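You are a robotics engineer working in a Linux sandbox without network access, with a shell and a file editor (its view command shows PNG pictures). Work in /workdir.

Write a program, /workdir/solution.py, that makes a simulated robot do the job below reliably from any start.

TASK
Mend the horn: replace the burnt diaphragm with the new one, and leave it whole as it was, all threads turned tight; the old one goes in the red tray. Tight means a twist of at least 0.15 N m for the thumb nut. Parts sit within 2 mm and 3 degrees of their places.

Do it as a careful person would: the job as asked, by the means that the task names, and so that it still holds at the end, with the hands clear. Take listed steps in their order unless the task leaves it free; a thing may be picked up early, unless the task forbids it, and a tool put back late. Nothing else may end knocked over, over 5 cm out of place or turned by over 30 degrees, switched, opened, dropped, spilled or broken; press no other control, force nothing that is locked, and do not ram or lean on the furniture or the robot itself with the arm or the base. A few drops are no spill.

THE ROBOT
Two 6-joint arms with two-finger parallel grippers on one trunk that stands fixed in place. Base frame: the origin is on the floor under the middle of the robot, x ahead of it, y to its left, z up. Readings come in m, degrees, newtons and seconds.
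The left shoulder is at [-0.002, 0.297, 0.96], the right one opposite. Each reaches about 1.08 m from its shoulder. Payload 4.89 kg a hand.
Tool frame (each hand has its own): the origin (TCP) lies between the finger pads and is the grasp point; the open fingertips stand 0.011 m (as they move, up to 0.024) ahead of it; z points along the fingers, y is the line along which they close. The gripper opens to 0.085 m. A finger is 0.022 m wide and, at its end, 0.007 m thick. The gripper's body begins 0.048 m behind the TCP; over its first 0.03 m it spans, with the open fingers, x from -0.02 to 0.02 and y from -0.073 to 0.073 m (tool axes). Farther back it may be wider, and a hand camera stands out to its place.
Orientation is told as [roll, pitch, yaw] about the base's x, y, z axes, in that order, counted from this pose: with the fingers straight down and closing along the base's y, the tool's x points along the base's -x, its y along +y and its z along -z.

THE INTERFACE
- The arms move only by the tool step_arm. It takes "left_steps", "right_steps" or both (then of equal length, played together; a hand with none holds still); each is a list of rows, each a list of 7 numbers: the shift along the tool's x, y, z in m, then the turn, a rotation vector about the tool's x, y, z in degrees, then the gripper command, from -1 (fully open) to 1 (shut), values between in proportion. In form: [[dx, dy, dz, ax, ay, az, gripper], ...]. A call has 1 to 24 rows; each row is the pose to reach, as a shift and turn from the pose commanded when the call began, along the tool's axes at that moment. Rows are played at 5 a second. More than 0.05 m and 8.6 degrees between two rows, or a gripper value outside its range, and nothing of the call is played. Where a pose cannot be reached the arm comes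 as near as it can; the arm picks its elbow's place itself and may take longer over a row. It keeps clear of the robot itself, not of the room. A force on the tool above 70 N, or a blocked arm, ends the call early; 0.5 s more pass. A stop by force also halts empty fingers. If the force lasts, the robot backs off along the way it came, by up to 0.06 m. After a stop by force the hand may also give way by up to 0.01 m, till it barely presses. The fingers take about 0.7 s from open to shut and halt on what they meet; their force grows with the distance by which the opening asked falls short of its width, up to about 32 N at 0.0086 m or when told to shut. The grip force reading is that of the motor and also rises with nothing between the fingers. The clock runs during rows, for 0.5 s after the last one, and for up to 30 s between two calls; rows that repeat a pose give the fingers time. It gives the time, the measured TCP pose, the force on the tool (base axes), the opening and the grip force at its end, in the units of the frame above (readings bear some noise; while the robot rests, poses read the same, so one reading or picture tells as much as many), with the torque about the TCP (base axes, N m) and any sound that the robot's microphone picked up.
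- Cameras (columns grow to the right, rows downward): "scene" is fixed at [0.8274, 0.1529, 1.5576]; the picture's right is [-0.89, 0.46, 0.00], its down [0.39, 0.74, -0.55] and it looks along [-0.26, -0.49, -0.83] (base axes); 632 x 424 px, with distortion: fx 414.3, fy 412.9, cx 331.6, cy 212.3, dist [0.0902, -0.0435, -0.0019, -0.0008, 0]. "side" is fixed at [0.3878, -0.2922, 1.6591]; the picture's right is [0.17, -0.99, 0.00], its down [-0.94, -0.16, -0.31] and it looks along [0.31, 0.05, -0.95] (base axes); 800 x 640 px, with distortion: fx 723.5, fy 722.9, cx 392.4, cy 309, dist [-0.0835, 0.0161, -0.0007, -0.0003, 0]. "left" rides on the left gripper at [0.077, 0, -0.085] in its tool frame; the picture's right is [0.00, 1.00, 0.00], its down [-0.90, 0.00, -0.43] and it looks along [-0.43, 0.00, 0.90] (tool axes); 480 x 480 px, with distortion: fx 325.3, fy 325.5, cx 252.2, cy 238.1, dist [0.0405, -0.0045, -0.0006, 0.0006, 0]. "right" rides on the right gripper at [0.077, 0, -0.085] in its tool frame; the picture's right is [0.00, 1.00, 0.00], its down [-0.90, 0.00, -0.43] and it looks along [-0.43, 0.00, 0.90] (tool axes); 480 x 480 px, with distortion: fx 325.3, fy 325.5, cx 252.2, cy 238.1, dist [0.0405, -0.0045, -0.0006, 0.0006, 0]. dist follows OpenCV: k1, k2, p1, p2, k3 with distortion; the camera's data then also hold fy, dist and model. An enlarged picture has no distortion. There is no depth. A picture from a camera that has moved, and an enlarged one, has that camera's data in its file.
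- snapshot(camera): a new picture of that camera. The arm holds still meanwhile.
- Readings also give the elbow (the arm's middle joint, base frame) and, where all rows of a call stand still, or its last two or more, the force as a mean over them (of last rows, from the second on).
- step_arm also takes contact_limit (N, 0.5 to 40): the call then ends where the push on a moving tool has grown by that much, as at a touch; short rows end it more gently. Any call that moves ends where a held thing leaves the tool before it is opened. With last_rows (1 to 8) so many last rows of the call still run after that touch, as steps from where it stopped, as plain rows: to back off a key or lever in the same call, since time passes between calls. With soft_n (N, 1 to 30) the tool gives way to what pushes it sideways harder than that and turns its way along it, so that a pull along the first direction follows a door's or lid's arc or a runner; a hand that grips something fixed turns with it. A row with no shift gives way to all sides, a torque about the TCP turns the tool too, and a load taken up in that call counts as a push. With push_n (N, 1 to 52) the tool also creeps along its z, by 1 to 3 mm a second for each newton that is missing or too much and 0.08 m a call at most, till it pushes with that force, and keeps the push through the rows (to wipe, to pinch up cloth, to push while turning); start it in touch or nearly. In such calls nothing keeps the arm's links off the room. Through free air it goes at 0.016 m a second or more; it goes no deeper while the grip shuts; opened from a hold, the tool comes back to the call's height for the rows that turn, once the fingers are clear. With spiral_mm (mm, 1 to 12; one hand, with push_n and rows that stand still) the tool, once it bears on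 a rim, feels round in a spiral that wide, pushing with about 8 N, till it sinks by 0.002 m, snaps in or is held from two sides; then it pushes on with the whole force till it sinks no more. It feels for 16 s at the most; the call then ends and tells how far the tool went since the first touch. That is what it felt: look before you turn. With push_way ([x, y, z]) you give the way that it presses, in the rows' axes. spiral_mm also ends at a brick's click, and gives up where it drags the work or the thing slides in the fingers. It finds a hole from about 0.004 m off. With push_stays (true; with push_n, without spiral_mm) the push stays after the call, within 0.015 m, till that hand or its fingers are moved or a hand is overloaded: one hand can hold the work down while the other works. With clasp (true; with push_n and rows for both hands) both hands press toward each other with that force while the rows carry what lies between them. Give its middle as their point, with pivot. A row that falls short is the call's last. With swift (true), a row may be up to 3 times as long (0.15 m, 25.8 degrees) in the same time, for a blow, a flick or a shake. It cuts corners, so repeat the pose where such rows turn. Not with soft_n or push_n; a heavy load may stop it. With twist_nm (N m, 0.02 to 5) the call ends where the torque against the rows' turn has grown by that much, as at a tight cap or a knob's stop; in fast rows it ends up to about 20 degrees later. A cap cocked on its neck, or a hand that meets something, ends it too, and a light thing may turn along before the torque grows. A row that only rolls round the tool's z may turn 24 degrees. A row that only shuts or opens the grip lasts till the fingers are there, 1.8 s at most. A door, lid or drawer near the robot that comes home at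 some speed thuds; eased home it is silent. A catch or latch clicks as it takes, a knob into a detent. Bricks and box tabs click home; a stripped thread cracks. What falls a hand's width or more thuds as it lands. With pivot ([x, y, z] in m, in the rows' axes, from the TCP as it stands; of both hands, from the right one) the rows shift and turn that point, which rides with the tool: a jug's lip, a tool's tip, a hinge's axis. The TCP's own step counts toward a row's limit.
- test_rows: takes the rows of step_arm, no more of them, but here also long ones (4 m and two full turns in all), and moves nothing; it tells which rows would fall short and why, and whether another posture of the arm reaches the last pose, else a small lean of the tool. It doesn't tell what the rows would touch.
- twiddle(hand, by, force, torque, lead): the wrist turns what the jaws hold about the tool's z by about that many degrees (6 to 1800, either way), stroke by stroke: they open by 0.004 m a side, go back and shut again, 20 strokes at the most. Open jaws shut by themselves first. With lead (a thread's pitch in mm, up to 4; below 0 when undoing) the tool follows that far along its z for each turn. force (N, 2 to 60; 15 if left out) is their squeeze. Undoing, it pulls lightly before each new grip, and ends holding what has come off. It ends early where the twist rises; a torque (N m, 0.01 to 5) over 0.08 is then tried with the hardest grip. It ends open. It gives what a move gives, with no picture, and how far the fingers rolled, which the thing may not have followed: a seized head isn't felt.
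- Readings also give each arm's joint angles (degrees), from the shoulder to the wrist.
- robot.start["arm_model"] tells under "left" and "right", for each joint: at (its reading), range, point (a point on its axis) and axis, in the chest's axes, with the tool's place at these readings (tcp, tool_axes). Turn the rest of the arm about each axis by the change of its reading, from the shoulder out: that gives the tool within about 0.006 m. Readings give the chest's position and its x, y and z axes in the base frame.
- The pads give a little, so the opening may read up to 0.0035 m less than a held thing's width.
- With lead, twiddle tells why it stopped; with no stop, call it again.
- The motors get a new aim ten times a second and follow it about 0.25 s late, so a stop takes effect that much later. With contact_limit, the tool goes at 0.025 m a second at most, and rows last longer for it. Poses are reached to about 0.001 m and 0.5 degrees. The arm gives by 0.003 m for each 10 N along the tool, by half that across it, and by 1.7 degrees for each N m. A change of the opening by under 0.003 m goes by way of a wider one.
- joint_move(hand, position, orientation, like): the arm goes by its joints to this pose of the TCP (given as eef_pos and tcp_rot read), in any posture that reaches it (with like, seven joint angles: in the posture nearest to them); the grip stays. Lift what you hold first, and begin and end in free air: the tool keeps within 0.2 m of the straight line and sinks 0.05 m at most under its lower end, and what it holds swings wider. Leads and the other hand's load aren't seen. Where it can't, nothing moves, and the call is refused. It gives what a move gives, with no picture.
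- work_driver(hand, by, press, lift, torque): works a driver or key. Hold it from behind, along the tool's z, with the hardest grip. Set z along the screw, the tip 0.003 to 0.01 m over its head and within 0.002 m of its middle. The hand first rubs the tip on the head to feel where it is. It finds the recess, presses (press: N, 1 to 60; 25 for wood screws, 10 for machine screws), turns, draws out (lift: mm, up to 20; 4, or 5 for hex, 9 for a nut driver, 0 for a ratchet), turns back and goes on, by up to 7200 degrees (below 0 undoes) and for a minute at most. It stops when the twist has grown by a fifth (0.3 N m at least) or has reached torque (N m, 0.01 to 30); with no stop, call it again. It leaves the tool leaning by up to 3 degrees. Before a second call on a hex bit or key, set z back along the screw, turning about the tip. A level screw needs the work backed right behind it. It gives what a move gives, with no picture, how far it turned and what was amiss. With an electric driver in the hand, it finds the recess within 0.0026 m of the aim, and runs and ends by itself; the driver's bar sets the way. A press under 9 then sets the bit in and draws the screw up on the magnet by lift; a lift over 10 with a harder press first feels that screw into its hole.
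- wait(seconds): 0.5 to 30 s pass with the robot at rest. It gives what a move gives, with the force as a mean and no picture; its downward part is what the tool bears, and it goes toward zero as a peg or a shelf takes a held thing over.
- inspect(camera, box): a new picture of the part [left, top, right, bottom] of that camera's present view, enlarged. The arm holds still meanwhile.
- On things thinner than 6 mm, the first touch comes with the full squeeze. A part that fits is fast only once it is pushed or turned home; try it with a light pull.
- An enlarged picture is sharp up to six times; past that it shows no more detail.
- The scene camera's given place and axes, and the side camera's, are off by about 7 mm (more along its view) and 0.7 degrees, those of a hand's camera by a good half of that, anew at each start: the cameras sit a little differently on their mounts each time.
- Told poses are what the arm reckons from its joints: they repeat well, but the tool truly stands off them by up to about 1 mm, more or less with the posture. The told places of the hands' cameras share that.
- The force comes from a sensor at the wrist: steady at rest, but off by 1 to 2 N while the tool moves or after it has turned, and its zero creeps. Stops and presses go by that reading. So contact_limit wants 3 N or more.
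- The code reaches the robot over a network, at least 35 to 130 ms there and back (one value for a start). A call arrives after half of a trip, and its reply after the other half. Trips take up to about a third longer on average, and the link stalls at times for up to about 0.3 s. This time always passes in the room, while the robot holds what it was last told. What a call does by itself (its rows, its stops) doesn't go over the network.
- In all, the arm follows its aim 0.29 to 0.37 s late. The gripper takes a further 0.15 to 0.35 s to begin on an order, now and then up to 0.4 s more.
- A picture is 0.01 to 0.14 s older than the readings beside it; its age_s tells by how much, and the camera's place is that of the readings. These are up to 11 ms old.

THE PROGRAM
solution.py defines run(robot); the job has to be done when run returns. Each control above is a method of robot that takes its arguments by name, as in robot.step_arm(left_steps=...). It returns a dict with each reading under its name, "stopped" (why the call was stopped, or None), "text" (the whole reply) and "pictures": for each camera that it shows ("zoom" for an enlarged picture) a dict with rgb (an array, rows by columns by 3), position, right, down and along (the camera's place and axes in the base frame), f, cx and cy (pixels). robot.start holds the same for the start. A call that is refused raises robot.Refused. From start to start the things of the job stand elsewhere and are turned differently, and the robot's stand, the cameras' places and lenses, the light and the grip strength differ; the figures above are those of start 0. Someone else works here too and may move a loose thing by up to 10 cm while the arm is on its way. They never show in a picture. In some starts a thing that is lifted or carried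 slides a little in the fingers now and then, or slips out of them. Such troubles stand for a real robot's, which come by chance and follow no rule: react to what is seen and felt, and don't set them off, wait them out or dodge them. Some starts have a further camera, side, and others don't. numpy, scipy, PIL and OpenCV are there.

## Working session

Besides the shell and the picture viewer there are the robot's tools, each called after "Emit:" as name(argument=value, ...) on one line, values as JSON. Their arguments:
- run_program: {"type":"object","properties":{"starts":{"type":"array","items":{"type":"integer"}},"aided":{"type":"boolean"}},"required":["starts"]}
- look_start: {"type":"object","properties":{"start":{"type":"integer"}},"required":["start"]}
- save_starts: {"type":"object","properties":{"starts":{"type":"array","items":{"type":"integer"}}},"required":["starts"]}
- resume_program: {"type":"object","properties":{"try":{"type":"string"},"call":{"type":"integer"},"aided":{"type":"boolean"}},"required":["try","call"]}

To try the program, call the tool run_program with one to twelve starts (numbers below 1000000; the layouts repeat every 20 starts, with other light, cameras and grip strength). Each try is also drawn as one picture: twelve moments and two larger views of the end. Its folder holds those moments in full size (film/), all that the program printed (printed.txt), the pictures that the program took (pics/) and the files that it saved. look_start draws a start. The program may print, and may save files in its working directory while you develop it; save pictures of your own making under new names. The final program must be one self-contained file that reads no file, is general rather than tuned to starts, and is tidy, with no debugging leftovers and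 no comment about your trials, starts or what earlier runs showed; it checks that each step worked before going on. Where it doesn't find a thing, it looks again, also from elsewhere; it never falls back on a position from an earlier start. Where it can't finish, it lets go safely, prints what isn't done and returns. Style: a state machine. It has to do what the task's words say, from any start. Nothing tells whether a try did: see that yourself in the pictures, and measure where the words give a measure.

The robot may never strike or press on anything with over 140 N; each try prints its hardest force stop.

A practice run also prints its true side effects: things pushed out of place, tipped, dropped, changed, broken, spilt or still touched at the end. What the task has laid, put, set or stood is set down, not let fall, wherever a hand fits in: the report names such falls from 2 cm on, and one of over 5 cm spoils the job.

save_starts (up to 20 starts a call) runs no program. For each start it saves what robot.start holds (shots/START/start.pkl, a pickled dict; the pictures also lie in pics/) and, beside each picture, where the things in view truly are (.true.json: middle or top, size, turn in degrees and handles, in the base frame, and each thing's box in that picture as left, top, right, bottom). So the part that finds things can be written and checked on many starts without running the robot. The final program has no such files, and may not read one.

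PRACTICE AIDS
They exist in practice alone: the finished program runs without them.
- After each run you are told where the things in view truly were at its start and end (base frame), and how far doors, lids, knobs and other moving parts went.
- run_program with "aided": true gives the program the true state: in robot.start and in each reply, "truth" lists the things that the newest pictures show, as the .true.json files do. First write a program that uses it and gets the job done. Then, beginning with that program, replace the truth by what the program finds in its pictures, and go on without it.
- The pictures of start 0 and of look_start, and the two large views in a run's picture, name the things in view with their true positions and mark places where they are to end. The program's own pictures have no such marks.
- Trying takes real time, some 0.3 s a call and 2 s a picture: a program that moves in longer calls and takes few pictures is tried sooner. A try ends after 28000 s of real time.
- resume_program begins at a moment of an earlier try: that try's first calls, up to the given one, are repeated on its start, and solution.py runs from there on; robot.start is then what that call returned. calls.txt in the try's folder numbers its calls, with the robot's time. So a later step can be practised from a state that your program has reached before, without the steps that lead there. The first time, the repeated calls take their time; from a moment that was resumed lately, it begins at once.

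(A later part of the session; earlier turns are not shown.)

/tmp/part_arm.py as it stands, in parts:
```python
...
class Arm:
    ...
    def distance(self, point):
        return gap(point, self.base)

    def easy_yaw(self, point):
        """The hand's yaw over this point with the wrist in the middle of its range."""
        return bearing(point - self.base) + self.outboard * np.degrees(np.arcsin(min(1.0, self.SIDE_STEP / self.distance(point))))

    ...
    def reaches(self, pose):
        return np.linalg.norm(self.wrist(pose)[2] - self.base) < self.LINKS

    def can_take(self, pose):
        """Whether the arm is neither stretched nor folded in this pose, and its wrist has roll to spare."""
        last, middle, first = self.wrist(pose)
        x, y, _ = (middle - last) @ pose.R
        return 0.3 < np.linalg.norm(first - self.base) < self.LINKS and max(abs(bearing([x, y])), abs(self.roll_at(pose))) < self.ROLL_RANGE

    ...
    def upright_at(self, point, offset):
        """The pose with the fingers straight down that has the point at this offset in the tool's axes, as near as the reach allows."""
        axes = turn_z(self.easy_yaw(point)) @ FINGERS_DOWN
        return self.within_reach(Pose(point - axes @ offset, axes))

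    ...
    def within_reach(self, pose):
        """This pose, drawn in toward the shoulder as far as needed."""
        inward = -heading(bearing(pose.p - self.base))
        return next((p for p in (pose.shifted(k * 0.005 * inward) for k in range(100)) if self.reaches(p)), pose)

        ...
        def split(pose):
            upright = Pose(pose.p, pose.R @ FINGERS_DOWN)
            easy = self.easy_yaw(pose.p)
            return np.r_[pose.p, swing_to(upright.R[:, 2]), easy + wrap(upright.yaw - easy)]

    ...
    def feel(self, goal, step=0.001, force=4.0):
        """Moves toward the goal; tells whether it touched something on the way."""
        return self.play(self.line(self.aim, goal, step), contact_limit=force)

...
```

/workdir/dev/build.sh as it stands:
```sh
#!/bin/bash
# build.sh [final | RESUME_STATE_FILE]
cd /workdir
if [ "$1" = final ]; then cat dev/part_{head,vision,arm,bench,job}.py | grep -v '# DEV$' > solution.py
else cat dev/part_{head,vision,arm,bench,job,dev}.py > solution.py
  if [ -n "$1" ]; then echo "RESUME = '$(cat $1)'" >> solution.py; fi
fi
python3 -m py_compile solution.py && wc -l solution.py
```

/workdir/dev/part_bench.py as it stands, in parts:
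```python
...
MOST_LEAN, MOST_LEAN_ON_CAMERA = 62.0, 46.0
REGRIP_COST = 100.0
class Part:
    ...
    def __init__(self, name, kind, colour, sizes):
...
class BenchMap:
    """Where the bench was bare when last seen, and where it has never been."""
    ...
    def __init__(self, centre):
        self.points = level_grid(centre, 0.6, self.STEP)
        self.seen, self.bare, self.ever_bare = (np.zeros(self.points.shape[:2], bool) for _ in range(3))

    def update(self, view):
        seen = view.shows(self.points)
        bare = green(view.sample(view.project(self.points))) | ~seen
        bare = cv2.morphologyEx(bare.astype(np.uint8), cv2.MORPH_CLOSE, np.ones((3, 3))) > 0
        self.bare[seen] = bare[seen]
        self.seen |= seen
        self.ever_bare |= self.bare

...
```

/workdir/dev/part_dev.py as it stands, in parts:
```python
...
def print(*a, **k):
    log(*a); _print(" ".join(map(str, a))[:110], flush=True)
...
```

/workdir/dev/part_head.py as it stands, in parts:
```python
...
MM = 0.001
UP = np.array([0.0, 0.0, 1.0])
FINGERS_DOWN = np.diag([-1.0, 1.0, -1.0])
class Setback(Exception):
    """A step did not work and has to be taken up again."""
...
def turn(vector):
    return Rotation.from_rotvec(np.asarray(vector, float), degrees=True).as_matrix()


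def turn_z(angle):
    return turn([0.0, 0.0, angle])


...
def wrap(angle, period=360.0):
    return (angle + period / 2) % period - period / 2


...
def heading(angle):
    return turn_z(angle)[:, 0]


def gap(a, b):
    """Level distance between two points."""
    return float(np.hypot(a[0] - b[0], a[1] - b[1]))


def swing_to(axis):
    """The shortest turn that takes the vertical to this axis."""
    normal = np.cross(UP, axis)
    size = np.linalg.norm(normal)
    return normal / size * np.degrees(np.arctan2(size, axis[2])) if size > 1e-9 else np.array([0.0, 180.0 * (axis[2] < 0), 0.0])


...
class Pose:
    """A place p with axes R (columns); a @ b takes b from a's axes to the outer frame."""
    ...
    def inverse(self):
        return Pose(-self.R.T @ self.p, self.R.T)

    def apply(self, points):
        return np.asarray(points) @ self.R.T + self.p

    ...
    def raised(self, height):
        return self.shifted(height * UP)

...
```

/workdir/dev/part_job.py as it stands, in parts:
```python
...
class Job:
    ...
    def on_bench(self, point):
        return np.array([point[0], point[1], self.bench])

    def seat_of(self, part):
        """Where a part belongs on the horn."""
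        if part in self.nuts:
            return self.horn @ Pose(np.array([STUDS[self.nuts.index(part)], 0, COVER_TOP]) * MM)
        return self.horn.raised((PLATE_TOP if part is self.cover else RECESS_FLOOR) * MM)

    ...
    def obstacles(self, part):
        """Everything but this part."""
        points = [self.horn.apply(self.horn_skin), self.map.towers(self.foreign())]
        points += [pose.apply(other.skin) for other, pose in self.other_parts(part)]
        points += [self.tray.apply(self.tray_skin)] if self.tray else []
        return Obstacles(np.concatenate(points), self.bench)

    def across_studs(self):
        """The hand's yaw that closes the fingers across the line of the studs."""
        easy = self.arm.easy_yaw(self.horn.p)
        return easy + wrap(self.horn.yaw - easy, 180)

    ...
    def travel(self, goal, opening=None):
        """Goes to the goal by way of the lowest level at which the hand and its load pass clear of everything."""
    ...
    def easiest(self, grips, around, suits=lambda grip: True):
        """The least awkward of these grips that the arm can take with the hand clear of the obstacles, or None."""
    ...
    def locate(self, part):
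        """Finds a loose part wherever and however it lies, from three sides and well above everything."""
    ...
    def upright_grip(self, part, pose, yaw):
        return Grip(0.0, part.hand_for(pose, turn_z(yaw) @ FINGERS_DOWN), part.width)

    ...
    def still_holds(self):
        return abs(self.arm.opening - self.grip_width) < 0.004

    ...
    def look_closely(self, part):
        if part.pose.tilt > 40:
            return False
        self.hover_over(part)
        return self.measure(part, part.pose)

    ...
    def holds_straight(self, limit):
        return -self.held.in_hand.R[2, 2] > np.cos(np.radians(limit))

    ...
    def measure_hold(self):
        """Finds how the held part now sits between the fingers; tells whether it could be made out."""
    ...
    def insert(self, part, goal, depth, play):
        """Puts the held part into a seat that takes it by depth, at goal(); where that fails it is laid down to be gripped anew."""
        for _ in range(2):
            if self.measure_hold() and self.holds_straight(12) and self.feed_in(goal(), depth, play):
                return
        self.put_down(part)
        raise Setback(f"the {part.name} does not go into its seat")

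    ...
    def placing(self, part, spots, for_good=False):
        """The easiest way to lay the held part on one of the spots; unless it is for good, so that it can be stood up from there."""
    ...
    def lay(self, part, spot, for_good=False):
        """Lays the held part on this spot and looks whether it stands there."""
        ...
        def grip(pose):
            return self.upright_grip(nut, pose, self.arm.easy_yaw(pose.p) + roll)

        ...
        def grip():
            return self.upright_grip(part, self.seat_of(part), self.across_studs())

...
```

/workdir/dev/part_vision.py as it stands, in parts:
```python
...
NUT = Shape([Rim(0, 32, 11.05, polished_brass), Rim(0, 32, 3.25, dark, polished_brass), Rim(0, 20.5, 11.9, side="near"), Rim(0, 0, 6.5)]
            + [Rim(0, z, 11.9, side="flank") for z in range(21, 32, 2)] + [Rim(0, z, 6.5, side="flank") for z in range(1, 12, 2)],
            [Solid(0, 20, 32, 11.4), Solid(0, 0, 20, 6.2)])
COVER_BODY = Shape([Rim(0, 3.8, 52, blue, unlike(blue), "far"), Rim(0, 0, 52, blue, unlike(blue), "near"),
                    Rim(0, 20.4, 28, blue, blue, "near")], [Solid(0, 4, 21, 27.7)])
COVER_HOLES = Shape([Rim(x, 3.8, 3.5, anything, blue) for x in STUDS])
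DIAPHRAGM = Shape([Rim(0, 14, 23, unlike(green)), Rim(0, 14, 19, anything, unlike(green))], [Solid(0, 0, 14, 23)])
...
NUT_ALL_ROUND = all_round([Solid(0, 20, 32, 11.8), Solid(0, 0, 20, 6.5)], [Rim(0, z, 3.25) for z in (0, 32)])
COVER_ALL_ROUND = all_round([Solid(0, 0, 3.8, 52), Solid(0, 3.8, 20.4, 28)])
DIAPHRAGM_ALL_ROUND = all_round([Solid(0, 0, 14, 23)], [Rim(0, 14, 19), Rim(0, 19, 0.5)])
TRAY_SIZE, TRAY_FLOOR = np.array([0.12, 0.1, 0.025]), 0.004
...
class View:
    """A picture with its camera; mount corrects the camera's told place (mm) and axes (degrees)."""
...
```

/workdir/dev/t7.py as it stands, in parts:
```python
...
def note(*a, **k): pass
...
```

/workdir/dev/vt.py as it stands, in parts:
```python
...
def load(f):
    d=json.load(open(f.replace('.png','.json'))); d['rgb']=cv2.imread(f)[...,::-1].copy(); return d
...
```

```bash
cd /workdir && cat > dev/ed.py <<'E'
def sub(f, a, b):
    f='/workdir/dev/part_%s.py'%f
    s=open(f).read(); assert s.count(a)==1,(f,a,s.count(a)); open(f,'w').write(s.replace(a,b))
E
python3 - <<'E'
import sys; sys.path.insert(0,'/workdir/dev')
from ed import sub
# leaning viewpoints
sub('arm','''    def upright_at(self, point, offset):
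        """The pose with the fingers straight down that has the point at this offset in the tool's axes, as near as the reach allows."""
        axes = turn_z(self.easy_yaw(point)) @ FINGERS_DOWN
        return self.within_reach(Pose(point - axes @ offset, axes))

    def pose_at(self, point, yaw, offset=(0, 0, 0), lean=0.0):
        """The pose that has the point at this offset in the tool's axes, leaning outward no more than the reach asks."""
        across = heading(self.easy_yaw(point) - 90)
        for more in range(0, 47, 2):
            axes = turn(across * (lean + more)) @ turn_z(yaw) @ FINGERS_DOWN
            pose = Pose(point - axes @ offset, axes)
            if self.reaches(pose):
                return pose
        raise Setback("a place is out of reach")
''','''    def facing(self, point, offset, roll=0.0, lean=0.0):
        """The pose that has the point at this offset in the tool's axes, leaning outward no more than the reach asks."""
        easy = self.easy_yaw(point)
        for more in range(0, 31, 2):
            axes = turn(heading(easy - 90) * (lean + more)) @ turn_z(easy + roll) @ FINGERS_DOWN
            pose = Pose(point - axes @ offset, axes)
            if self.reaches(pose):
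                break
        return self.within_reach(pose)
''')
sub('job','self.travel(self.arm.upright_at(self.on_bench(point), offset), None','self.travel(self.arm.facing(self.on_bench(point), offset), None')
sub('job','''        easy = self.arm.easy_yaw(top)
        views = []''','''        views = []''')
sub('job','self.arm.pose_at(top, easy + roll, (0, 0, distance), lean)','self.arm.facing(top, (0, 0, distance), roll, lean)')
sub('job','self.arm.upright_at(self.horn.p, (0, 0, 0.19))','self.arm.facing(self.horn.p, (0, 0, 0.19))')
E
sed -n 1,12p dev/part_bench.py; grep -n "grip burnt\|tray" runs/019_start29/log.txt | head -20; grep -E "grip thumb|met some|measure|LOCATE|REPLY|==" runs/019_start21/log.txt | tail -32 | cut -c1-220
```

```text
# ---------------------------------------------------------------- things on the bench

# A kind of part. outline, holes: its rims from above; body: from any side; width, waist, depth (mm): the fingers close on
# that width at that height of it and reach so far past; room (mm): the bare bench that it wants round it;
# rock (degrees): how far it may lean when it is let go.
Kind = namedtuple("Kind", "outline holes body width waist depth room rock")
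NUT_KIND = Kind(NUT, None, NUT_ALL_ROUND, 23.4, 26, 6.5, 55, 4)
COVER_KIND = Kind(COVER_BODY, COVER_HOLES, COVER_ALL_ROUND, 56, 12, 5, 82, 10)
DIAPHRAGM_KIND = Kind(DIAPHRAGM, None, DIAPHRAGM_ALL_ROUND, 46, 10, 3.2, 70, 25)

# A pose of the hand with the width between its fingers, and how awkward it is.
Grip = namedtuple("Grip", "cost hand width")
42:== 10 put the burnt diaphragm in the tray t=319.4 calls=140
43:   tray None 
46:While trying to put the burnt diaphragm in the tray: CHAOS
48:== 10 put the burnt diaphragm in the tray t=326.9 calls=145
52:   grip burnt diaphragm (928.8 -37.3 738.2|0.0 0.0 y60.4) cost 241.54 (921.0 -35.3 746.2|-11.6 -43.5 y-15.0) in hand (-0.1 0.0 11.4|0.0 45.0 y-75.4) 46.00 
53:   tray None 
54:   tray None 
55:   tray None 
56:   tray None 
57:While trying to put the burnt diaphragm in the tray: the red tray was not found
59:== 10 put the burnt diaphragm in the tray t=389.1 calls=189
60:   tray None 
61:   tray None 
62:   tray None 
63:   tray None 
64:While trying to put the burnt diaphragm in the tray: the red tray was not found
66:== 10 put the burnt diaphragm in the tray t=411.9 calls=209
67:   tray None 
68:   tray None 
69:   tray None 
   measure thumb nut 2 (667.4 -314.8 719.5|0.0 0.0 y-131.5) 1.00 #35
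   grip thumb nut 2 (667.4 -314.8 719.5|0.0 0.0 y-131.5) cost 0.58 (667.4 -314.8 763.0|0.0 0.0 y-7.9) in hand (0.0 -0.0 43.5|0.0 0.0 y123.6) 23.40 
   REPLY None (805.1 -318.4 876.9|0.0 -0.2 y156.0) 0.00 calls 322 
== 15 start the second nut t=653.6 calls=322
   LOCATE thumb nut 2 at [ 819. -279.  804.] 0.06 -> middle [ 833.9 -235.8  801.3] tilt 6 dir -8 match 0.06 #36 TRUE [([0.834, -0.239, 0.803], 0, -6.0), ([0.713, -0.371, 0.73], 75, -108.0)]
   LOCATE thumb nut 2 at [ 716. -368.  739.] 0.03 -> middle [ 710.9 -371.2  729.3] tilt 78 dir 26 match 1.16 #37 TRUE [([0.834, -0.239, 0.803], 0, -6.0), ([0.713, -0.371, 0.73], 75, -108.0)]
   grip thumb nut 2 (696.8 -378.0 726.0|-34.2 70.1 y26.0) cost 141.53 (723.0 -365.3 749.9|-14.5 29.7 y26.0) in hand (11.4 0.0 35.9|-0.0 45.0 y0.0) 23.40 
While trying to start the second nut: the fingers met something beside the thumb nut 2
   REPLY None (745.7 -354.5 787.9|-14.4 29.7 y26.2) 0.04 calls 344 
== 15 start the second nut t=700.1 calls=344
   LOCATE thumb nut 2 at [ 719. -369.  739.] 0.03 -> middle [ 710.9 -370.7  730.6] tilt 77 dir 28 match 1.13 #38 TRUE [([0.834, -0.239, 0.803], 0, -6.0), ([0.713, -0.371, 0.73], 75, -108.0)]
   grip thumb nut 2 (697.1 -378.0 727.0|-35.9 68.2 y27.8) cost 197.67 (727.7 -361.9 747.7|-14.9 28.3 y27.8) in hand (18.4 0.0 35.9|-0.0 45.0 y0.0) 23.40 
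While trying to start the second nut: the fingers met something beside the thumb nut 2
   REPLY None (748.4 -351.2 785.5|-14.9 28.3 y27.8) 0.04 calls 359 
== 15 start the second nut t=730.9 calls=359
   LOCATE thumb nut 2 at [ 719. -369.  739.] 0.03 -> middle [ 711.5 -370.7  729.6] tilt 73 dir 27 match 1.15 #39 TRUE [([0.834, -0.239, 0.803], 0, -6.0), ([0.713, -0.371, 0.73], 75, -108.0)]
   grip thumb nut 2 (697.8 -377.6 724.9|-32.9 65.3 y26.8) cost 185.81 (726.9 -368.4 753.3|5.5 18.2 y-147.2) in hand (-22.5 0.0 35.0|-0.0 -60.0 y-165.0) 23.40 
   REPLY None (726.6 -368.4 879.5|5.5 18.4 y-147.1) 0.00 calls 377 
== 15 start the second nut t=769.5 calls=377
   LOCATE thumb nut 2 at [ 753. -371.  739.] 0.03 -> middle [ 749.3 -375.6  729.3] tilt 79 dir 52 match 1.18 #40 TRUE [([0.834, -0.239, 0.803], 0, -6.0), ([0.751, -0.375, 0.73], 75, -32.0)]
   grip thumb nut 2 (739.6 -388.0 726.2|-61.9 48.5 y51.9) cost 207.99 (756.1 -367.0 748.8|-2.9 2.2 y51.9) in hand (25.1 0.0 24.3|0.0 75.0 y-0.0) 23.40 
   LOCATE thumb nut 2 at [ 667. -285.  739.] 0.03 -> middle [ 659.7 -280.5  730.6] tilt 91 dir -28 match 1.18 #41 TRUE [([0.834, -0.239, 0.803], 0, -6.0), ([0.662, -0.28, 0.732], 90, -119.0)]
   grip thumb nut 2 (645.6 -272.9 730.9|-42.1 -78.4 y-28.3) cost 184.92 (675.7 -295.1 750.0|32.4 35.3 y-22.1) in hand (11.4 0.0 40.4|0.0 45.0 y15.0) 23.40 
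   measure thumb nut 2 (695.3 -168.0 719.5|0.0 0.0 y-4.1) 0.34 #42
   LOCATE thumb nut 2 at [ 704. -166.  739.] 0.03 -> middle [ 702.  -167.4  736.8] tilt 0 dir 0 match 1.19 #43 TRUE [([0.834, -0.239, 0.803], 0, -6.0), ([0.703, -0.167, 0.736], 0, -78.0)]
   grip thumb nut 2 (702.0 -167.4 719.5|0.0 0.0 y0.0) cost 0.41 (702.0 -167.4 763.0|0.0 0.0 y15.0) in hand (0.0 0.0 43.5|0.0 0.0 y15.0) 23.40 
   measure thumb nut 2 (702.6 -166.8 719.5|0.0 0.0 y-0.0) 1.00 #44
   grip thumb nut 2 (702.6 -166.8 719.5|0.0 0.0 y-0.0) cost 0.25 (702.6 -166.8 763.0|0.0 0.0 y13.4) in hand (0.0 -0.0 43.5|0.0 0.0 y13.4) 23.40 
== 16 tighten the second nut t=926.3 calls=459
== 17 check the tray t=1014.3 calls=502
   measure burnt diaphragm (854.1 -475.1 723.3|0.0 0.0 y-13.1) 1.00 #49
== 18 look the horn over t=1020.0 calls=506
```

```bash
cd /workdir && python3 - <<'E'
import sys; sys.path.insert(0,'/workdir/dev')
from ed import sub
sub('bench','''# rock (degrees): how far it may lean when it is let go.
Kind = namedtuple("Kind", "outline holes body width waist depth room rock")
NUT_KIND = Kind(NUT, None, NUT_ALL_ROUND, 23.4, 26, 6.5, 55, 4)
COVER_KIND = Kind(COVER_BODY, COVER_HOLES, COVER_ALL_ROUND, 56, 12, 5, 82, 10)
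DIAPHRAGM_KIND = Kind(DIAPHRAGM, None, DIAPHRAGM_ALL_ROUND, 46, 10, 3.2, 70, 25)
''','''# rock (degrees): how far it may lean when it is let go; match: how well its body has to match for it to count as found.
Kind = namedtuple("Kind", "outline holes body width waist depth room rock match")
NUT_KIND = Kind(NUT, None, NUT_ALL_ROUND, 23.4, 26, 6.5, 55, 4, 0.6)
COVER_KIND = Kind(COVER_BODY, COVER_HOLES, COVER_ALL_ROUND, 56, 12, 5, 82, 10, 1.2)
DIAPHRAGM_KIND = Kind(DIAPHRAGM, None, DIAPHRAGM_ALL_ROUND, 46, 10, 3.2, 70, 25, 1.1)
''')
sub('bench','''    def __init__(self, name, kind, colour, sizes):
        self.name, self.kind, self.colour = name, kind, colour
''','''    def __init__(self, name, kind, colour, sizes, either_side_up=False):
        self.name, self.kind, self.colour = name, kind, colour
        self.either_side_up = either_side_up
''')
sub('bench','''    def grips(self, pose):
        """Ways to grip the part where it lies: across its axis at any pitch of the hand, or by its two ends."""
        flat = self.kind is COVER_KIND
        spins = [spin + half for spin in (-30, -15, 0, 15, 30) for half in (0, 180)] if flat else range(0, 360, 15)
        pitches = np.arange(-15, 16, 7.5) if flat else np.arange(-150, 151, 7.5)
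        length = 2 * self.body.middle[2]
        holds = [([0, pitch, 0], int(pitch != 0) + (not -MOST_LEAN_ON_CAMERA < pitch < MOST_LEAN) + (abs(pitch) > 140), None, self.width)
                 for pitch in pitches]
        holds += [] if flat else [([roll, 0, 0], 2.3, length / 2 / MM, length) for roll in (90, -90)]
        for vector, regrips, waist, width in holds:
            turned = FINGERS_DOWN @ turn(vector)
''','''    def askew(self, angle):
        """How far the part is from the right way up when it is turned over by this angle."""
        return wrap(angle, 180.0 if self.either_side_up else 360.0)

    def holds(self):
        """Across its axis at any pitch of the hand, or by its two ends: the hand's turn, a cost, the waist and the width."""
        band, length = self.body.solids[0], 2 * self.body.middle[2]
        for pitch in np.arange(-15, 16, 7.5) if self.kind is COVER_KIND else np.arange(-180, 180, 7.5):
            askew = self.askew(pitch)
            regrips = int(askew != 0) + (not -MOST_LEAN_ON_CAMERA < askew < MOST_LEAN) + (abs(askew) > 140)
            waist = self.kind.waist if abs(pitch) <= 90 else band.foot + band.top - self.kind.waist
            yield [0, pitch, 0], REGRIP_COST * regrips + 0.2 * abs(askew), waist, self.width
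        if self.kind is not COVER_KIND:
            yield from (([roll, 0, 0], 2.5 * REGRIP_COST, length / 2 / MM, length) for roll in (90, -90))

    def grips(self, pose):
        """Ways to grip the part where it lies."""
        flat = self.kind is COVER_KIND
        spins = [spin + half for spin in (-30, -15, 0, 15, 30) for half in (0, 180)] if flat else range(0, 360, 15)
        for vector, cost, waist, width in self.holds():
            turned = FINGERS_DOWN @ turn(vector)
''')
E
grep -n "cost = REGRIP_COST" -A2 dev/part_bench.py; python3 dev/t7.py 2>&1 | tail -5; git -C /workdir status 2>/dev/null | head -1
```

```text
74:                        cost = REGRIP_COST * regrips + 0.6 * max(lean, 0.9 * abs(vector[1]) * (regrips == 1)) + slope
75-                        yield Grip(cost + 2 * abs(aside) + 25 * (depth == 2) + 70 * tried, hand, width)
76-
                              ~~~~~~~~~~~^^^^^^^^^^^^^^^^^^^^^^^^^^^^^^^^^^^^^
  File "<string>", line 1074, in easiest
  File "<string>", line 1074, in <genexpr>
  File "<string>", line 904, in grips
NameError: name 'regrips' is not defined
```

```bash
cd /workdir && python3 - <<'E'
import sys; sys.path.insert(0,'/workdir/dev')
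from ed import sub
sub('bench','''the hand's turn, a cost, the waist and the width."""''','''the hand's turn, the regrips that it asks, waist and width."""''')
sub('bench','''            yield [0, pitch, 0], REGRIP_COST * regrips + 0.2 * abs(askew), waist, self.width
''','''            yield [0, pitch, 0], regrips, waist, self.width
''')
sub('bench','''([roll, 0, 0], 2.5 * REGRIP_COST, length''','''([roll, 0, 0], 2.3, length''')
sub('bench','''        for vector, cost, waist, width in self.holds():
            turned = FINGERS_DOWN @ turn(vector)
''','''        for vector, regrips, waist, width in self.holds():
            turned = FINGERS_DOWN @ turn(vector)
            later_lean = 0.9 * abs(self.askew(vector[1])) * (regrips == 1)
''')
sub('bench','''0.6 * max(lean, 0.9 * abs(vector[1]) * (regrips == 1)) + slope''','''0.6 * max(lean, later_lean) + slope''')
sub('bench','''cost = 1.5 * REGRIP_COST * round(held.tilt / 90) + 5''','''cost = 1.5 * REGRIP_COST * round(abs(self.askew(held.tilt)) / 90) + 5''')
sub('job','''    ENOUGH_EDGES, ENOUGH_MATCH = 0.6, 0.9
''','''    ENOUGH_EDGES = 0.6
''')
sub('job','''burnt, (14, 30))''','''burnt, (14, 30), either_side_up=True)''')
sub('job','''        part.lost, tried = True, []
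''','''        part.lost, tried, yaw = True, [], part.pose.yaw if part.pose else 0.0
''')
sub('job','''centre, reach, 0.024)''','''centre, reach, self.bench)''')
sub('job','''            if match > self.ENOUGH_MATCH:
                stands = pose.tilt < 7 and abs(pose.p[2] - self.bench) < 0.003
                part.pose, part.lost = Pose(self.on_bench(pose.p)) if stands else pose, False
''','''            if match > part.kind.match:
                if pose.tilt < 7 and abs(pose.p[2] - self.bench) < 0.003:
                    pose = Pose(self.on_bench(pose.p))
                part.pose, part.lost = pose @ Pose(np.zeros(3), turn_z(yaw - pose.yaw)), False
''')
sub('job','''        if self.arm.feel(grip.hand, step=0.004, force=5):
''','''        if self.arm.feel(grip.hand, step=0.004, force=5):
            note("   MET", (grip.hand.inverse() @ self.arm.pose).p / MM, self.arm.reply["text"].replace("\\n", " | ")[:700])  # DEV
''')
sub('job','''        if self.arm and self.arm.asked_opening == 0 and not (self.held and self.still_holds()):
''','''        if not self.still_holds() if self.held else self.arm and self.arm.asked_opening == 0:
''')
sub('job','''                self.locate(part)
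                self.look_closely(part)
''','''                self.locate(part)
                self.check_off_stud(part)
                self.look_closely(part)
''')
sub('job','''    def pick(self, part):''','''    def check_off_stud(self, part):
        """A nut that has fallen back onto its stud may have caught the thread, and counts as mounted."""
        if part in self.nuts and part.pose.tilt < 10 and np.linalg.norm(part.pose.p - self.seat_of(part).p) < 0.01:
            self.mounted.add(part)
            raise Setback(f"the {part.name} sits on its stud")

    def pick(self, part):''')
sub('job','''job.set_aside, first),''','''job.set_aside, first, back=1),''')
sub('job','''job.set_aside, second),''','''job.set_aside, second, back=1),''')
E
python3 dev/t7.py 2>&1 | tail -70
```

```text
 [ 0.564 -0.042  0.72 ]
 [ 0.744 -0.358  0.72 ]
 [ 0.636 -0.018  0.72 ]]
stand
 grip 0.23s
  grip cost 0 (550.0 -300.0 763.5|0.0 0.0 y0.0) lean 0 w 0.0234 straight True
lying
 grip 0.22s
  grip cost 204 (569.9 -283.3 749.5|0.0 0.0 y40.0) lean 0 w 0.0234 straight False
 place 0.24s
  place cost 150 (577.4 -94.5 749.3|0.0 0.0 y20.2) lean 0 tilt 90 [ 0.553 -0.104  0.732]
 grip 0.21s
  grip cost 141 (584.4 -92.0 749.1|-15.5 42.2 y20.2) lean 45 w 0.0234 straight False
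 place 0.13s
  place cost 27 (551.7 -104.0 753.4|15.5 -42.2 y20.2) lean 45 tilt 0 [ 0.568 -0.098  0.72 ]
 grip 0.26s
  grip cost 0 (568.0 -98.0 763.5|0.0 0.0 y18.9) lean 0 w 0.0234 straight True
lying far
 grip 0.28s
  grip cost 250 (838.9 -114.3 746.6|-5.2 -29.5 y-10.0) lean 30 w 0.032 straight False
 place 0.43s
  place cost 152 (567.2 -98.3 748.7|1.1 -2.9 y20.2) lean 3 tilt 90 [ 0.562 -0.083  0.732]
 grip 0.22s
  grip cost 190 (570.2 -119.2 751.6|46.7 4.6 y-63.6) lean 47 w 0.0234 straight False
 place 0.12s
  place cost 27 (548.7 -105.1 756.6|15.5 -42.2 y20.2) lean 45 tilt 0 [ 0.568 -0.098  0.72 ]
 grip 0.23s
  grip cost 0 (568.0 -98.0 763.5|0.0 0.0 y20.7) lean 0 w 0.0234 straight True
upside
 grip 0.40s
  grip cost 266 (560.6 -300.0 746.5|0.0 45.0 y0.0) lean 45 w 0.0234 straight False
 place 0.21s
  place cost 177 (558.1 -101.6 746.6|15.5 -42.2 y20.2) lean 45 tilt 90 [ 0.553 -0.104  0.736]
 grip 0.16s
  grip cost 127 (589.0 -90.3 748.3|-15.5 42.2 y20.2) lean 45 w 0.0234 straight False
 place 0.13s
  place cost 27 (556.4 -102.3 758.4|15.5 -42.2 y20.2) lean 45 tilt 0 [ 0.568 -0.098  0.72 ]
 grip 0.22s
  grip cost 0 (568.0 -98.0 763.5|0.0 0.0 y24.7) lean 0 w 0.0234 straight True
lying at horn
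 grip 0.20s
  grip cost 174 (600.0 -181.4 752.5|-45.0 0.0 y90.0) lean 45 w 0.0234 straight False
 place 0.13s
  place cost 27 (548.7 -105.1 756.6|15.5 -42.2 y20.2) lean 45 tilt 0 [ 0.568 -0.098  0.72 ]
 grip 0.24s
  grip cost 0 (568.0 -98.0 763.5|0.0 0.0 y17.9) lean 0 w 0.0234 straight True
dia upside
 grip 0.27s
  grip cost 227 (563.0 -300.0 748.0|0.0 45.0 y0.0) lean 45 w 0.046 straight False
 place 0.27s
  place cost 182 (568.2 -327.7 756.0|-34.7 -28.7 y-50.4) lean 45 tilt 90 [ 0.574 -0.335  0.743]
 grip 0.16s
  grip cost 131 (588.6 -352.4 756.0|34.7 28.7 y-50.4) lean 45 w 0.046 straight False
 place 0.20s
  place cost 30 (569.4 -334.4 744.9|-26.1 -36.7 y-35.4) lean 45 tilt 0 [ 0.58  -0.342  0.722]
 grip 0.25s
  grip cost 0 (580.0 -342.0 750.3|0.0 0.0 y-4.9) lean 0 w 0.046 straight True
dia edge
 grip 0.20s
  grip cost 159 (568.6 -301.4 760.4|3.7 46.8 y16.2) lean 47 w 0.046 straight False
 place 0.22s
  place cost 30 (565.3 -331.6 744.9|-26.1 -36.7 y-35.4) lean 45 tilt 0 [ 0.58  -0.342  0.727]
 grip 0.22s
  grip cost 0 (580.0 -342.0 755.2|0.0 0.0 y-8.8) lean 0 w 0.046 straight True
cover
 grip 0.03s
  grip cost 0 (520.0 -300.0 746.8|0.0 0.0 y0.0) lean 0 w 0.056 straight True
cover upside
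 grip 0.02s
  NO GRIP
```

```bash
cd /workdir && python3 - <<'E'
import sys; sys.path.insert(0,'/workdir/dev')
from ed import sub
sub('job','''                self.locate(part)
                self.check_off_stud(part)
                self.look_closely(part)
''','''                self.locate(part)
                self.look_closely(part)
            self.check_off_stud(part)
''')
sub('job','''part.pose.tilt < 10 and np.linalg.norm(part.pose.p - self.seat_of(part).p) < 0.01:''','''part.pose.tilt < 10 and gap(part.pose.p, self.seat_of(part).p) < 0.004:''')
sub('job','''    def lay(self, part, spot, for_good=False):
        """Lays the held part on this spot and looks whether it stands there."""
        grip = self.placing(part, [spot], for_good)
        if grip and self.holds_straight(12):
            self.travel(self.arm.within_reach(grip.hand.raised(0.035)))
            self.measure_hold()
            grip = self.placing(part, [spot], for_good)
        if grip is None:
            raise Setback(f"the hand cannot lay the {part.name} down")
''','''    def lay(self, part, spots, for_good=False):
        """Lays the held part on one of these spots and looks whether it stands there."""
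        grip = self.placing(part, spots, for_good)
        if grip and self.holds_straight(12):
            self.travel(self.arm.within_reach(grip.hand.raised(0.035)))
            self.measure_hold()
            grip = self.placing(part, spots, for_good)
        if grip is None:
            raise Setback(f"the hand cannot lay the {part.name} down")
        spot = min(spots, key=lambda point: gap(point, (grip.hand @ part.in_hand).p))
''')
sub('job','''return self.lay(part, spot)''','''return self.lay(part, [spot])''')
sub('job','''        self.lay(part, self.tray.p + TRAY_FLOOR * UP, for_good=True)
''','''        spots = [(0, 0), *itertools.product((0.02, -0.02), (0.01, -0.01))]
        self.lay(part, self.tray.apply([(x, y, TRAY_FLOOR) for x, y in spots]), for_good=True)
''')
sub('job','MOST_SETBACKS = 6','MOST_SETBACKS = 8')
E
grep -E "^== 11|LOST" runs/019_start22/log.txt; ls runs/019_start22/state*; tail -3 runs/019_start22/calls.txt | cut -c1-200
cat > dev/t11.py <<'E'
# far tray / far parts for every layout
exec(open('/workdir/dev/t7.py').read().split("job = Job")[0])
def fmt(a):
    R = a.R if a.R[2, 2] > 0 else a.R @ FINGERS_DOWN
    s = swing_to(R[:, 2])
    return "(%.1f %.1f %.1f|%.1f %.1f y%.1f)" % (*(a.p / MM), s[0], s[1], Pose(a.p, R).yaw)
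for s in range(20):
    R.start=pickle.load(open(f"/workdir/shots/{s}/start.pkl","rb"))
    d=json.load(open(glob.glob(f'/workdir/shots/{s}/**/*scene*.true.json',recursive=True)[0])); th=d['things'] if isinstance(d,dict) else d
    P={}
    for t in th: P.setdefault(t['name'],t)
    job=Job(R()); pose=lambda n: Pose([*(P[n].get('centre') or P[n]['top'])[:2],0.72],turn_z(P[n].get('yaw',0)))
    job.horn=pose('horn driver'); job.arm=min(job.arms,key=lambda a:a.distance(job.horn.p)); job.map=BenchMap(job.horn.p)
    for cam in ("scene","side"):
        if cam in R.start["pictures"]: job.map.update(View(R.start["pictures"][cam]))
    job.tray=pose('tray'); job.new.pose=pose('new diaphragm'); job.mounted={job.old}
    g=job.upright_grip(job.old,job.seat_of(job.old),job.across_studs()); job.old.in_hand=g.hand.inverse()@job.seat_of(job.old); job.held=job.old; job.mounted=set(); job.grip_width=0.046
    spots = [(0, 0), *itertools.product((0.02, -0.02), (0.01, -0.01))]
    p=job.placing(job.old,job.tray.apply([(x,y,TRAY_FLOOR) for x,y in spots]),True)
    job.held=None
    n=job.easiest(job.new.grips(job.new.pose),job.obstacles(job.new))
    print(s,'horn ok',job.arm.can_take(g.hand.raised(0.06)),'tray',p and ('%.0f'%p.cost,fmt(p.hand)),'look lean %.0f'%(180-job.arm.facing(job.tray.p,(0.03,0,0.18)).tilt),'new',n and ('%.0f'%n.cost,'lean %.0f'%(180-n.hand.tilt)))
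E
python3 dev/t11.py
```

```text
   LOST thumb nut 2 at (706.7 172.2 900.4|-0.2 -0.2 y-10.5) 0.00 
   LOST back cover at (586.5 507.6 782.5|0.1 0.0 y23.1) 0.00 
   LOST burnt diaphragm at (759.7 261.5 891.6|-0.1 0.2 y33.1) 0.00 
== 11 seat the new diaphragm t=355.1 calls=162
== 11 seat the new diaphragm t=373.9 calls=172
   LOST new diaphragm at (882.7 354.9 880.4|2.9 -6.7 y24.0) 0.00 
== 11 seat the new diaphragm t=444.5 calls=216
   LOST new diaphragm at (660.8 347.3 879.5|0.1 -0.0 y69.1) 0.00 
== 11 seat the new diaphragm t=500.4 calls=249
   LOST new diaphragm at (626.0 323.9 836.7|-0.1 -0.1 y86.9) 0.00 
== 11 seat the new diaphragm t=512.6 calls=258
== 11 seat the new diaphragm t=525.7 calls=265
runs/019_start22/state_0021.txt
runs/019_start22/state_0041.txt
runs/019_start22/state_0054.txt
runs/019_start22/state_0077.txt
runs/019_start22/state_0080.txt
runs/019_start22/state_0091.txt
runs/019_start22/state_0098.txt
runs/019_start22/state_0104.txt
runs/019_start22/state_0116.txt
runs/019_start22/state_0123.txt
runs/019_start22/state_0126.txt
runs/019_start22/state_0162.txt
runs/019_start22/state_0172.txt
runs/019_start22/state_0216.txt
runs/019_start22/state_0249.txt
runs/019_start22/state_0258.txt
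runs/019_start22/state_0265.txt
271 538.6 s inspect
272 543.0 s snapshot
273 545.1 s step_arm
0 horn ok True tray ('0', '(658.0 -492.0 752.4|0.0 0.0 y-19.0)') look lean 0 new ('0', 'lean 0')
1 horn ok True tray ('41', '(860.3 -454.3 752.4|0.0 0.0 y-26.6)') look lean 0 new ('114', 'lean 22')
2 horn ok True tray ('0', '(832.0 220.0 752.4|0.0 0.0 y-5.4)') look lean 0 new ('110', 'lean 15')
3 horn ok True tray ('0', '(705.0 -427.0 752.4|0.0 0.0 y-12.0)') look lean 0 new ('1', 'lean 0')
4 horn ok True tray ('0', '(694.0 205.0 752.4|0.0 0.0 y-7.8)') look lean 0 new ('36', 'lean 0')
5 horn ok True tray ('0', '(797.0 -442.0 752.4|0.0 0.0 y-11.6)') look lean 0 new ('0', 'lean 0')
6 horn ok True tray ('0', '(753.0 -470.0 752.4|0.0 0.0 y-14.6)') look lean 0 new ('0', 'lean 0')
7 horn ok True tray ('0', '(700.0 -442.0 752.4|0.0 0.0 y-13.4)') look lean 0 new ('0', 'lean 0')
8 horn ok True tray ('57', '(702.6 -535.5 755.2|-7.4 -1.1 y-81.6)') look lean 0 new ('0', 'lean 0')
9 horn ok True tray ('144', '(977.7 65.1 759.1|-5.3 -21.9 y-13.7)') look lean 20 new ('1', 'lean 0')
10 horn ok True tray ('0', '(702.0 -490.0 752.4|0.0 0.0 y-17.6)') look lean 0 new ('1', 'lean 0')
11 horn ok True tray ('0', '(692.0 -422.0 752.4|0.0 0.0 y-11.8)') look lean 0 new ('1', 'lean 0')
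12 horn ok True tray ('0', '(710.0 -504.0 752.4|0.0 0.0 y-18.5)') look lean 0 new ('1', 'lean 0')
13 horn ok True tray ('0', '(861.0 -498.0 752.4|0.0 0.0 y-14.6)') look lean 0 new ('1', 'lean 0')
14 horn ok True tray ('0', '(720.0 -381.0 752.4|0.0 0.0 y-7.7)') look lean 0 new ('110', 'lean 15')
15 horn ok True tray ('22', '(652.8 -517.8 752.4|0.0 0.0 y-21.6)') look lean 0 new ('122', 'lean 22')
16 horn ok True tray ('0', '(670.0 -502.0 752.4|0.0 0.0 y-19.6)') look lean 0 new ('1', 'lean 0')
17 horn ok True tray ('0', '(850.0 -502.0 752.4|0.0 0.0 y-15.1)') look lean 0 new ('0', 'lean 0')
18 horn ok True tray ('0', '(929.0 -422.0 752.4|0.0 0.0 y-8.5)') look lean 2 new ('36', 'lean 0')
19 horn ok True tray ('0', '(633.0 -483.0 752.4|0.0 0.0 y-19.0)') look lean 0 new ('0', 'lean 0')
```

```bash
cd /workdir && python3 - <<'E'
import sys; sys.path.insert(0,'/workdir/dev')
from ed import sub
sub('bench','46, 10, 3.2, 70, 25, 1.1)','46, 10, 3.2, 70, 40, 1.1)')
sub('bench','''# rock (degrees): how far it may lean when it is let go;''','''# rock (degrees): how far it may lean when it is let go on its foot or head;''')
sub('bench','''rock < self.kind.rock:''','''rock < (4 if 45 < held.tilt < 135 else self.kind.rock):''')
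E
python3 dev/t11.py | sed -n '2p;9,10p;16p'; dev/build.sh runs/019_start22/state_0249.txt
```

```text
1 horn ok True tray ('41', '(860.3 -454.3 752.4|0.0 0.0 y-26.6)') look lean 0 new ('114', 'lean 22')
8 horn ok True tray ('57', '(702.6 -535.5 755.2|-7.4 -1.1 y-81.6)') look lean 0 new ('0', 'lean 0')
9 horn ok True tray ('144', '(977.7 65.1 759.1|-5.3 -21.9 y-13.7)') look lean 20 new ('1', 'lean 0')
15 horn ok True tray ('22', '(652.8 -517.8 752.4|0.0 0.0 y-21.6)') look lean 0 new ('122', 'lean 22')
1868 solution.py
```

Emit:
resume_program(try="019_start22", call=249, aided=true)

```text
start 22: the program ran to its end; ended at 878 s after 199 calls; force stops 0; side effects: none; picture: runs/020_start22/film.png
truly, at the start (base frame, m): horn driver middle [0.626, 0.324, 0.76], turned -93.0 degrees; new diaphragm middle [0.884, 0.356, 0.729], turned -54.0 degrees; back cover middle [0.626, 0.324, 0.794], turned -93.0 degrees; thumb nut middle [0.628, 0.366, 0.803], turned -93.0 degrees; thumb nut middle [0.624, 0.282, 0.803], turned -93.0 degrees; tray top [0.832, 0.22, 0.724], turned -28.0 degrees; electric cross screwdriver middle [0.391, 0.694, 0.879], turned 45.0 degrees; way bar (green end pushed in: it drives in; red: o middle [0.394, 0.69, 0.828], slid to 0.005 (shut -0.005, open 0.005); cross screwdriver middle [0.45, 0.754, 0.821], turned 45.0 degrees; electric cross screwdriver shaft middle [0.391, 0.694, 0.775], turned to 0.0 degrees (shut 0.0, open 360.0); tool block middle [0.421, 0.725, 0.755], turned 45.0 degrees; dome tweeter middle [0.28, 0.721, 0.734], turned -45.0 degrees; screw block middle [0.187, 0.697, 0.73], turned -45.0 degrees
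truly, at the end (base frame, m): horn driver middle [0.626, 0.324, 0.76], turned -93.0 degrees; new diaphragm middle [0.773, 0.348, 0.743], turned 34.0 degrees; back cover middle [0.587, 0.5, 0.731], turned -157.0 degrees; thumb nut middle [0.695, 0.199, 0.736], turned 108.0 degrees; thumb nut middle [0.482, 0.392, 0.736], turned 178.0 degrees; burnt diaphragm middle [0.832, 0.219, 0.733], turned -128.0 degrees; tray top [0.832, 0.22, 0.724], turned -28.0 degrees; leaflet middle [0.952, 0.507, 0.853], turned -45.0 degrees; red tray middle [0.832, 0.22, 0.732], turned -28.0 degrees; sanding disc middle [0.605, -0.662, 0.94], turned to 0.0 degrees (shut 0.0, open 360.0); sander switch middle [0.548, -0.657, 0.815], turned to -12.0 degrees (shut -12.0, open 12.0)
truly, parts that move: way bar (green end pushed in: it drives in; red: o slides from -5 (shut) to 5 (open) mm: 5 at the start, 5 to 5 on the way, 5 at the end; electric cross screwdriver shaft turns from 0 (shut) to 360 (open) degrees: 0 at the start, 0 to 0 on the way, 0 at the end; sanding disc turns from 0 (shut) to 360 (open) degrees: 0 at the start, 0 to 0 on the way, 0 at the end; sander switch turns from -12 (shut) to 12 (open) degrees: -12 at the start, -12 to -12 on the way, -12 at the end
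While trying to seat the new diaphragm: the hand cannot get at the new diaphragm
While trying to seat the new diaphragm: the hand cannot get at the new diaphragm
While trying to seat the new diaphragm: the hand cannot get at the new diaphragm
While trying to seat the new diaphragm: the hand cannot get at the new diaphragm
While trying to seat the new diaphragm: the hand cannot get at the new diaphragm
While trying to seat the new diaphragm: the hand cannot get at the new diaphragm
While trying to seat the new diaphragm: the hand cannot get at the new diaphragm
While trying to seat the new diaphragm: the hand cannot get at the new diaphragm
Not done: seat the new diaphragm; seat the cover; start the first nut; tighten the first nut; start the second
```

```bash
cd /workdir && grep -vE "^==|REPLY" runs/020_start22/log.txt | cut -c1-230 | head -30; ls runs/020_start22/loc*jpg
```

```text
   LOST new diaphragm at (626.2 323.9 836.5|-0.1 -0.1 y86.9) 0.00 
   LOCATE new diaphragm at [627. 324. 805.] 0.06 -> middle [627.  323.  786.1] tilt 178 dir 170 match 2.29 #1 TRUE [([0.627, 0.323, 0.787], 180, -16.0)]
   grip new diaphragm (627.4 322.9 795.6|0.4 2.1 y-166.9) cost 245.28 (621.7 328.0 809.9|-28.4 -32.6 y-39.6) in hand (4.2 0.0 15.6|0.0 45.0 y126.9) 46.00 
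   lay new diaphragm cost 182.84 (788.0 332.2 751.3|37.0 25.6 y-55.3) -> (780.0 343.7 743.2|-74.0 -51.3 y71.6) 
   touch 0.30 xy off [0.3 0.5] [0.6, 0.4, 1.1] 
   LOCATE new diaphragm at [776. 344. 740.] 0.03 -> middle [774.  348.2 742.4] tilt 90 dir 123 match 0.46 #2 TRUE [([0.773, 0.348, 0.743], 90, 34.0)]
   LOCATE new diaphragm at [627. 324. 805.] 0.06 -> middle [622.7 318.4 771.1] tilt 161 dir -86 match -0.22 #3 TRUE [([0.773, 0.348, 0.743], 90, 34.0)]
   LOCATE new diaphragm at [702. 324. 740.] 0.05 -> middle [650.4 366.  745.9] tilt 104 dir 71 match -0.09 #4 TRUE [([0.773, 0.348, 0.743], 90, 34.0)]
   LOCATE new diaphragm at [650. 395. 740.] 0.05 -> middle [667.  348.7 759.1] tilt 91 dir 28 match -0.05 #5 TRUE [([0.773, 0.348, 0.743], 90, 34.0)]
   LOCATE new diaphragm at [566. 368. 740.] 0.05 -> middle [596.2 318.6 752.8] tilt 177 dir -101 match -0.03 #6 TRUE [([0.773, 0.348, 0.743], 90, 34.0)]
   LOCATE new diaphragm at [566. 280. 740.] 0.05 -> middle [511.2 224.5 726.7] tilt 79 dir 45 match -0.51 #7 TRUE [([0.773, 0.348, 0.743], 90, 34.0)]
   LOCATE new diaphragm at [650. 252. 740.] 0.05 -> middle [670.2 303.7 760.5] tilt 91 dir -23 match 0.02 #8 TRUE [([0.773, 0.348, 0.743], 90, 34.0)]
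   LOCATE new diaphragm at [842. 493. 740.] 0.03 -> middle [857.  525.7 771.4] tilt 168 dir 74 match 1.41 #9 TRUE [([0.773, 0.348, 0.743], 90, 34.0)]
While trying to seat the new diaphragm: the hand cannot get at the new diaphragm
   LOCATE new diaphragm at [797. 701. 740.] 0.03 -> middle [832.2 672.8 749.6] tilt 79 dir 148 match 0.73 #10 TRUE [([0.773, 0.348, 0.743], 90, 34.0)]
   LOCATE new diaphragm at [841. 493. 740.] 0.03 -> middle [857.  525.7 771.4] tilt 168 dir 74 match 1.42 #11 TRUE [([0.773, 0.348, 0.743], 90, 34.0)]
While trying to seat the new diaphragm: the hand cannot get at the new diaphragm
   LOCATE new diaphragm at [797. 701. 740.] 0.03 -> middle [832.1 673.  749.6] tilt 79 dir 148 match 0.72 #12 TRUE [([0.773, 0.348, 0.743], 90, 34.0)]
   LOCATE new diaphragm at [842. 493. 740.] 0.03 -> middle [856.5 525.7 771.4] tilt 168 dir 74 match 1.41 #13 TRUE [([0.773, 0.348, 0.743], 90, 34.0)]
While trying to seat the new diaphragm: the hand cannot get at the new diaphragm
   LOCATE new diaphragm at [797. 701. 740.] 0.03 -> middle [831.7 672.3 749.2] tilt 79 dir 148 match 0.72 #14 TRUE [([0.773, 0.348, 0.743], 90, 34.0)]
   LOCATE new diaphragm at [842. 492. 740.] 0.03 -> middle [857.6 524.1 771.4] tilt 150 dir -41 match 1.41 #15 TRUE [([0.773, 0.348, 0.743], 90, 34.0)]
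While trying to seat the new diaphragm: the hand cannot get at the new diaphragm
   LOCATE new diaphragm at [798. 700. 740.] 0.03 -> middle [833.1 674.8 750.7] tilt 78 dir 146 match 0.76 #16 TRUE [([0.773, 0.348, 0.743], 90, 34.0)]
   LOCATE new diaphragm at [842. 492. 740.] 0.03 -> middle [856.8 525.5 773.4] tilt 149 dir -33 match 1.41 #17 TRUE [([0.773, 0.348, 0.743], 90, 34.0)]
While trying to seat the new diaphragm: the hand cannot get at the new diaphragm
   LOCATE new diaphragm at [798. 697. 740.] 0.03 -> middle [832.4 673.3 750.7] tilt 80 dir 151 match 0.75 #18 TRUE [([0.773, 0.348, 0.743], 90, 34.0)]
   LOCATE new diaphragm at [841. 493. 740.] 0.03 -> middle [857.5 528.2 771.8] tilt 149 dir -28 match 1.43 #19 TRUE [([0.773, 0.348, 0.743], 90, 34.0)]
While trying to seat the new diaphragm: the hand cannot get at the new diaphragm
   LOCATE new diaphragm at [798. 697. 740.] 0.03 -> middle [833.4 672.8 749.6] tilt 81 dir 156 match 0.75 #20 TRUE [([0.773, 0.348, 0.743], 90, 34.0)]
runs/020_start22/loc_001.jpg
runs/020_start22/loc_002.jpg
runs/020_start22/loc_003.jpg
runs/020_start22/loc_004.jpg
runs/020_start22/loc_005.jpg
runs/020_start22/loc_006.jpg
runs/020_start22/loc_007.jpg
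runs/020_start22/loc_008.jpg
runs/020_start22/loc_009.jpg
runs/020_start22/loc_010.jpg
runs/020_start22/loc_011.jpg
runs/020_start22/loc_012.jpg
runs/020_start22/loc_013.jpg
runs/020_start22/loc_014.jpg
runs/020_start22/loc_015.jpg
runs/020_start22/loc_016.jpg
runs/020_start22/loc_017.jpg
runs/020_start22/loc_018.jpg
runs/020_start22/loc_019.jpg
runs/020_start22/loc_020.jpg
runs/020_start22/loc_021.jpg
runs/020_start22/loc_022.jpg
runs/020_start22/loc_023.jpg
```

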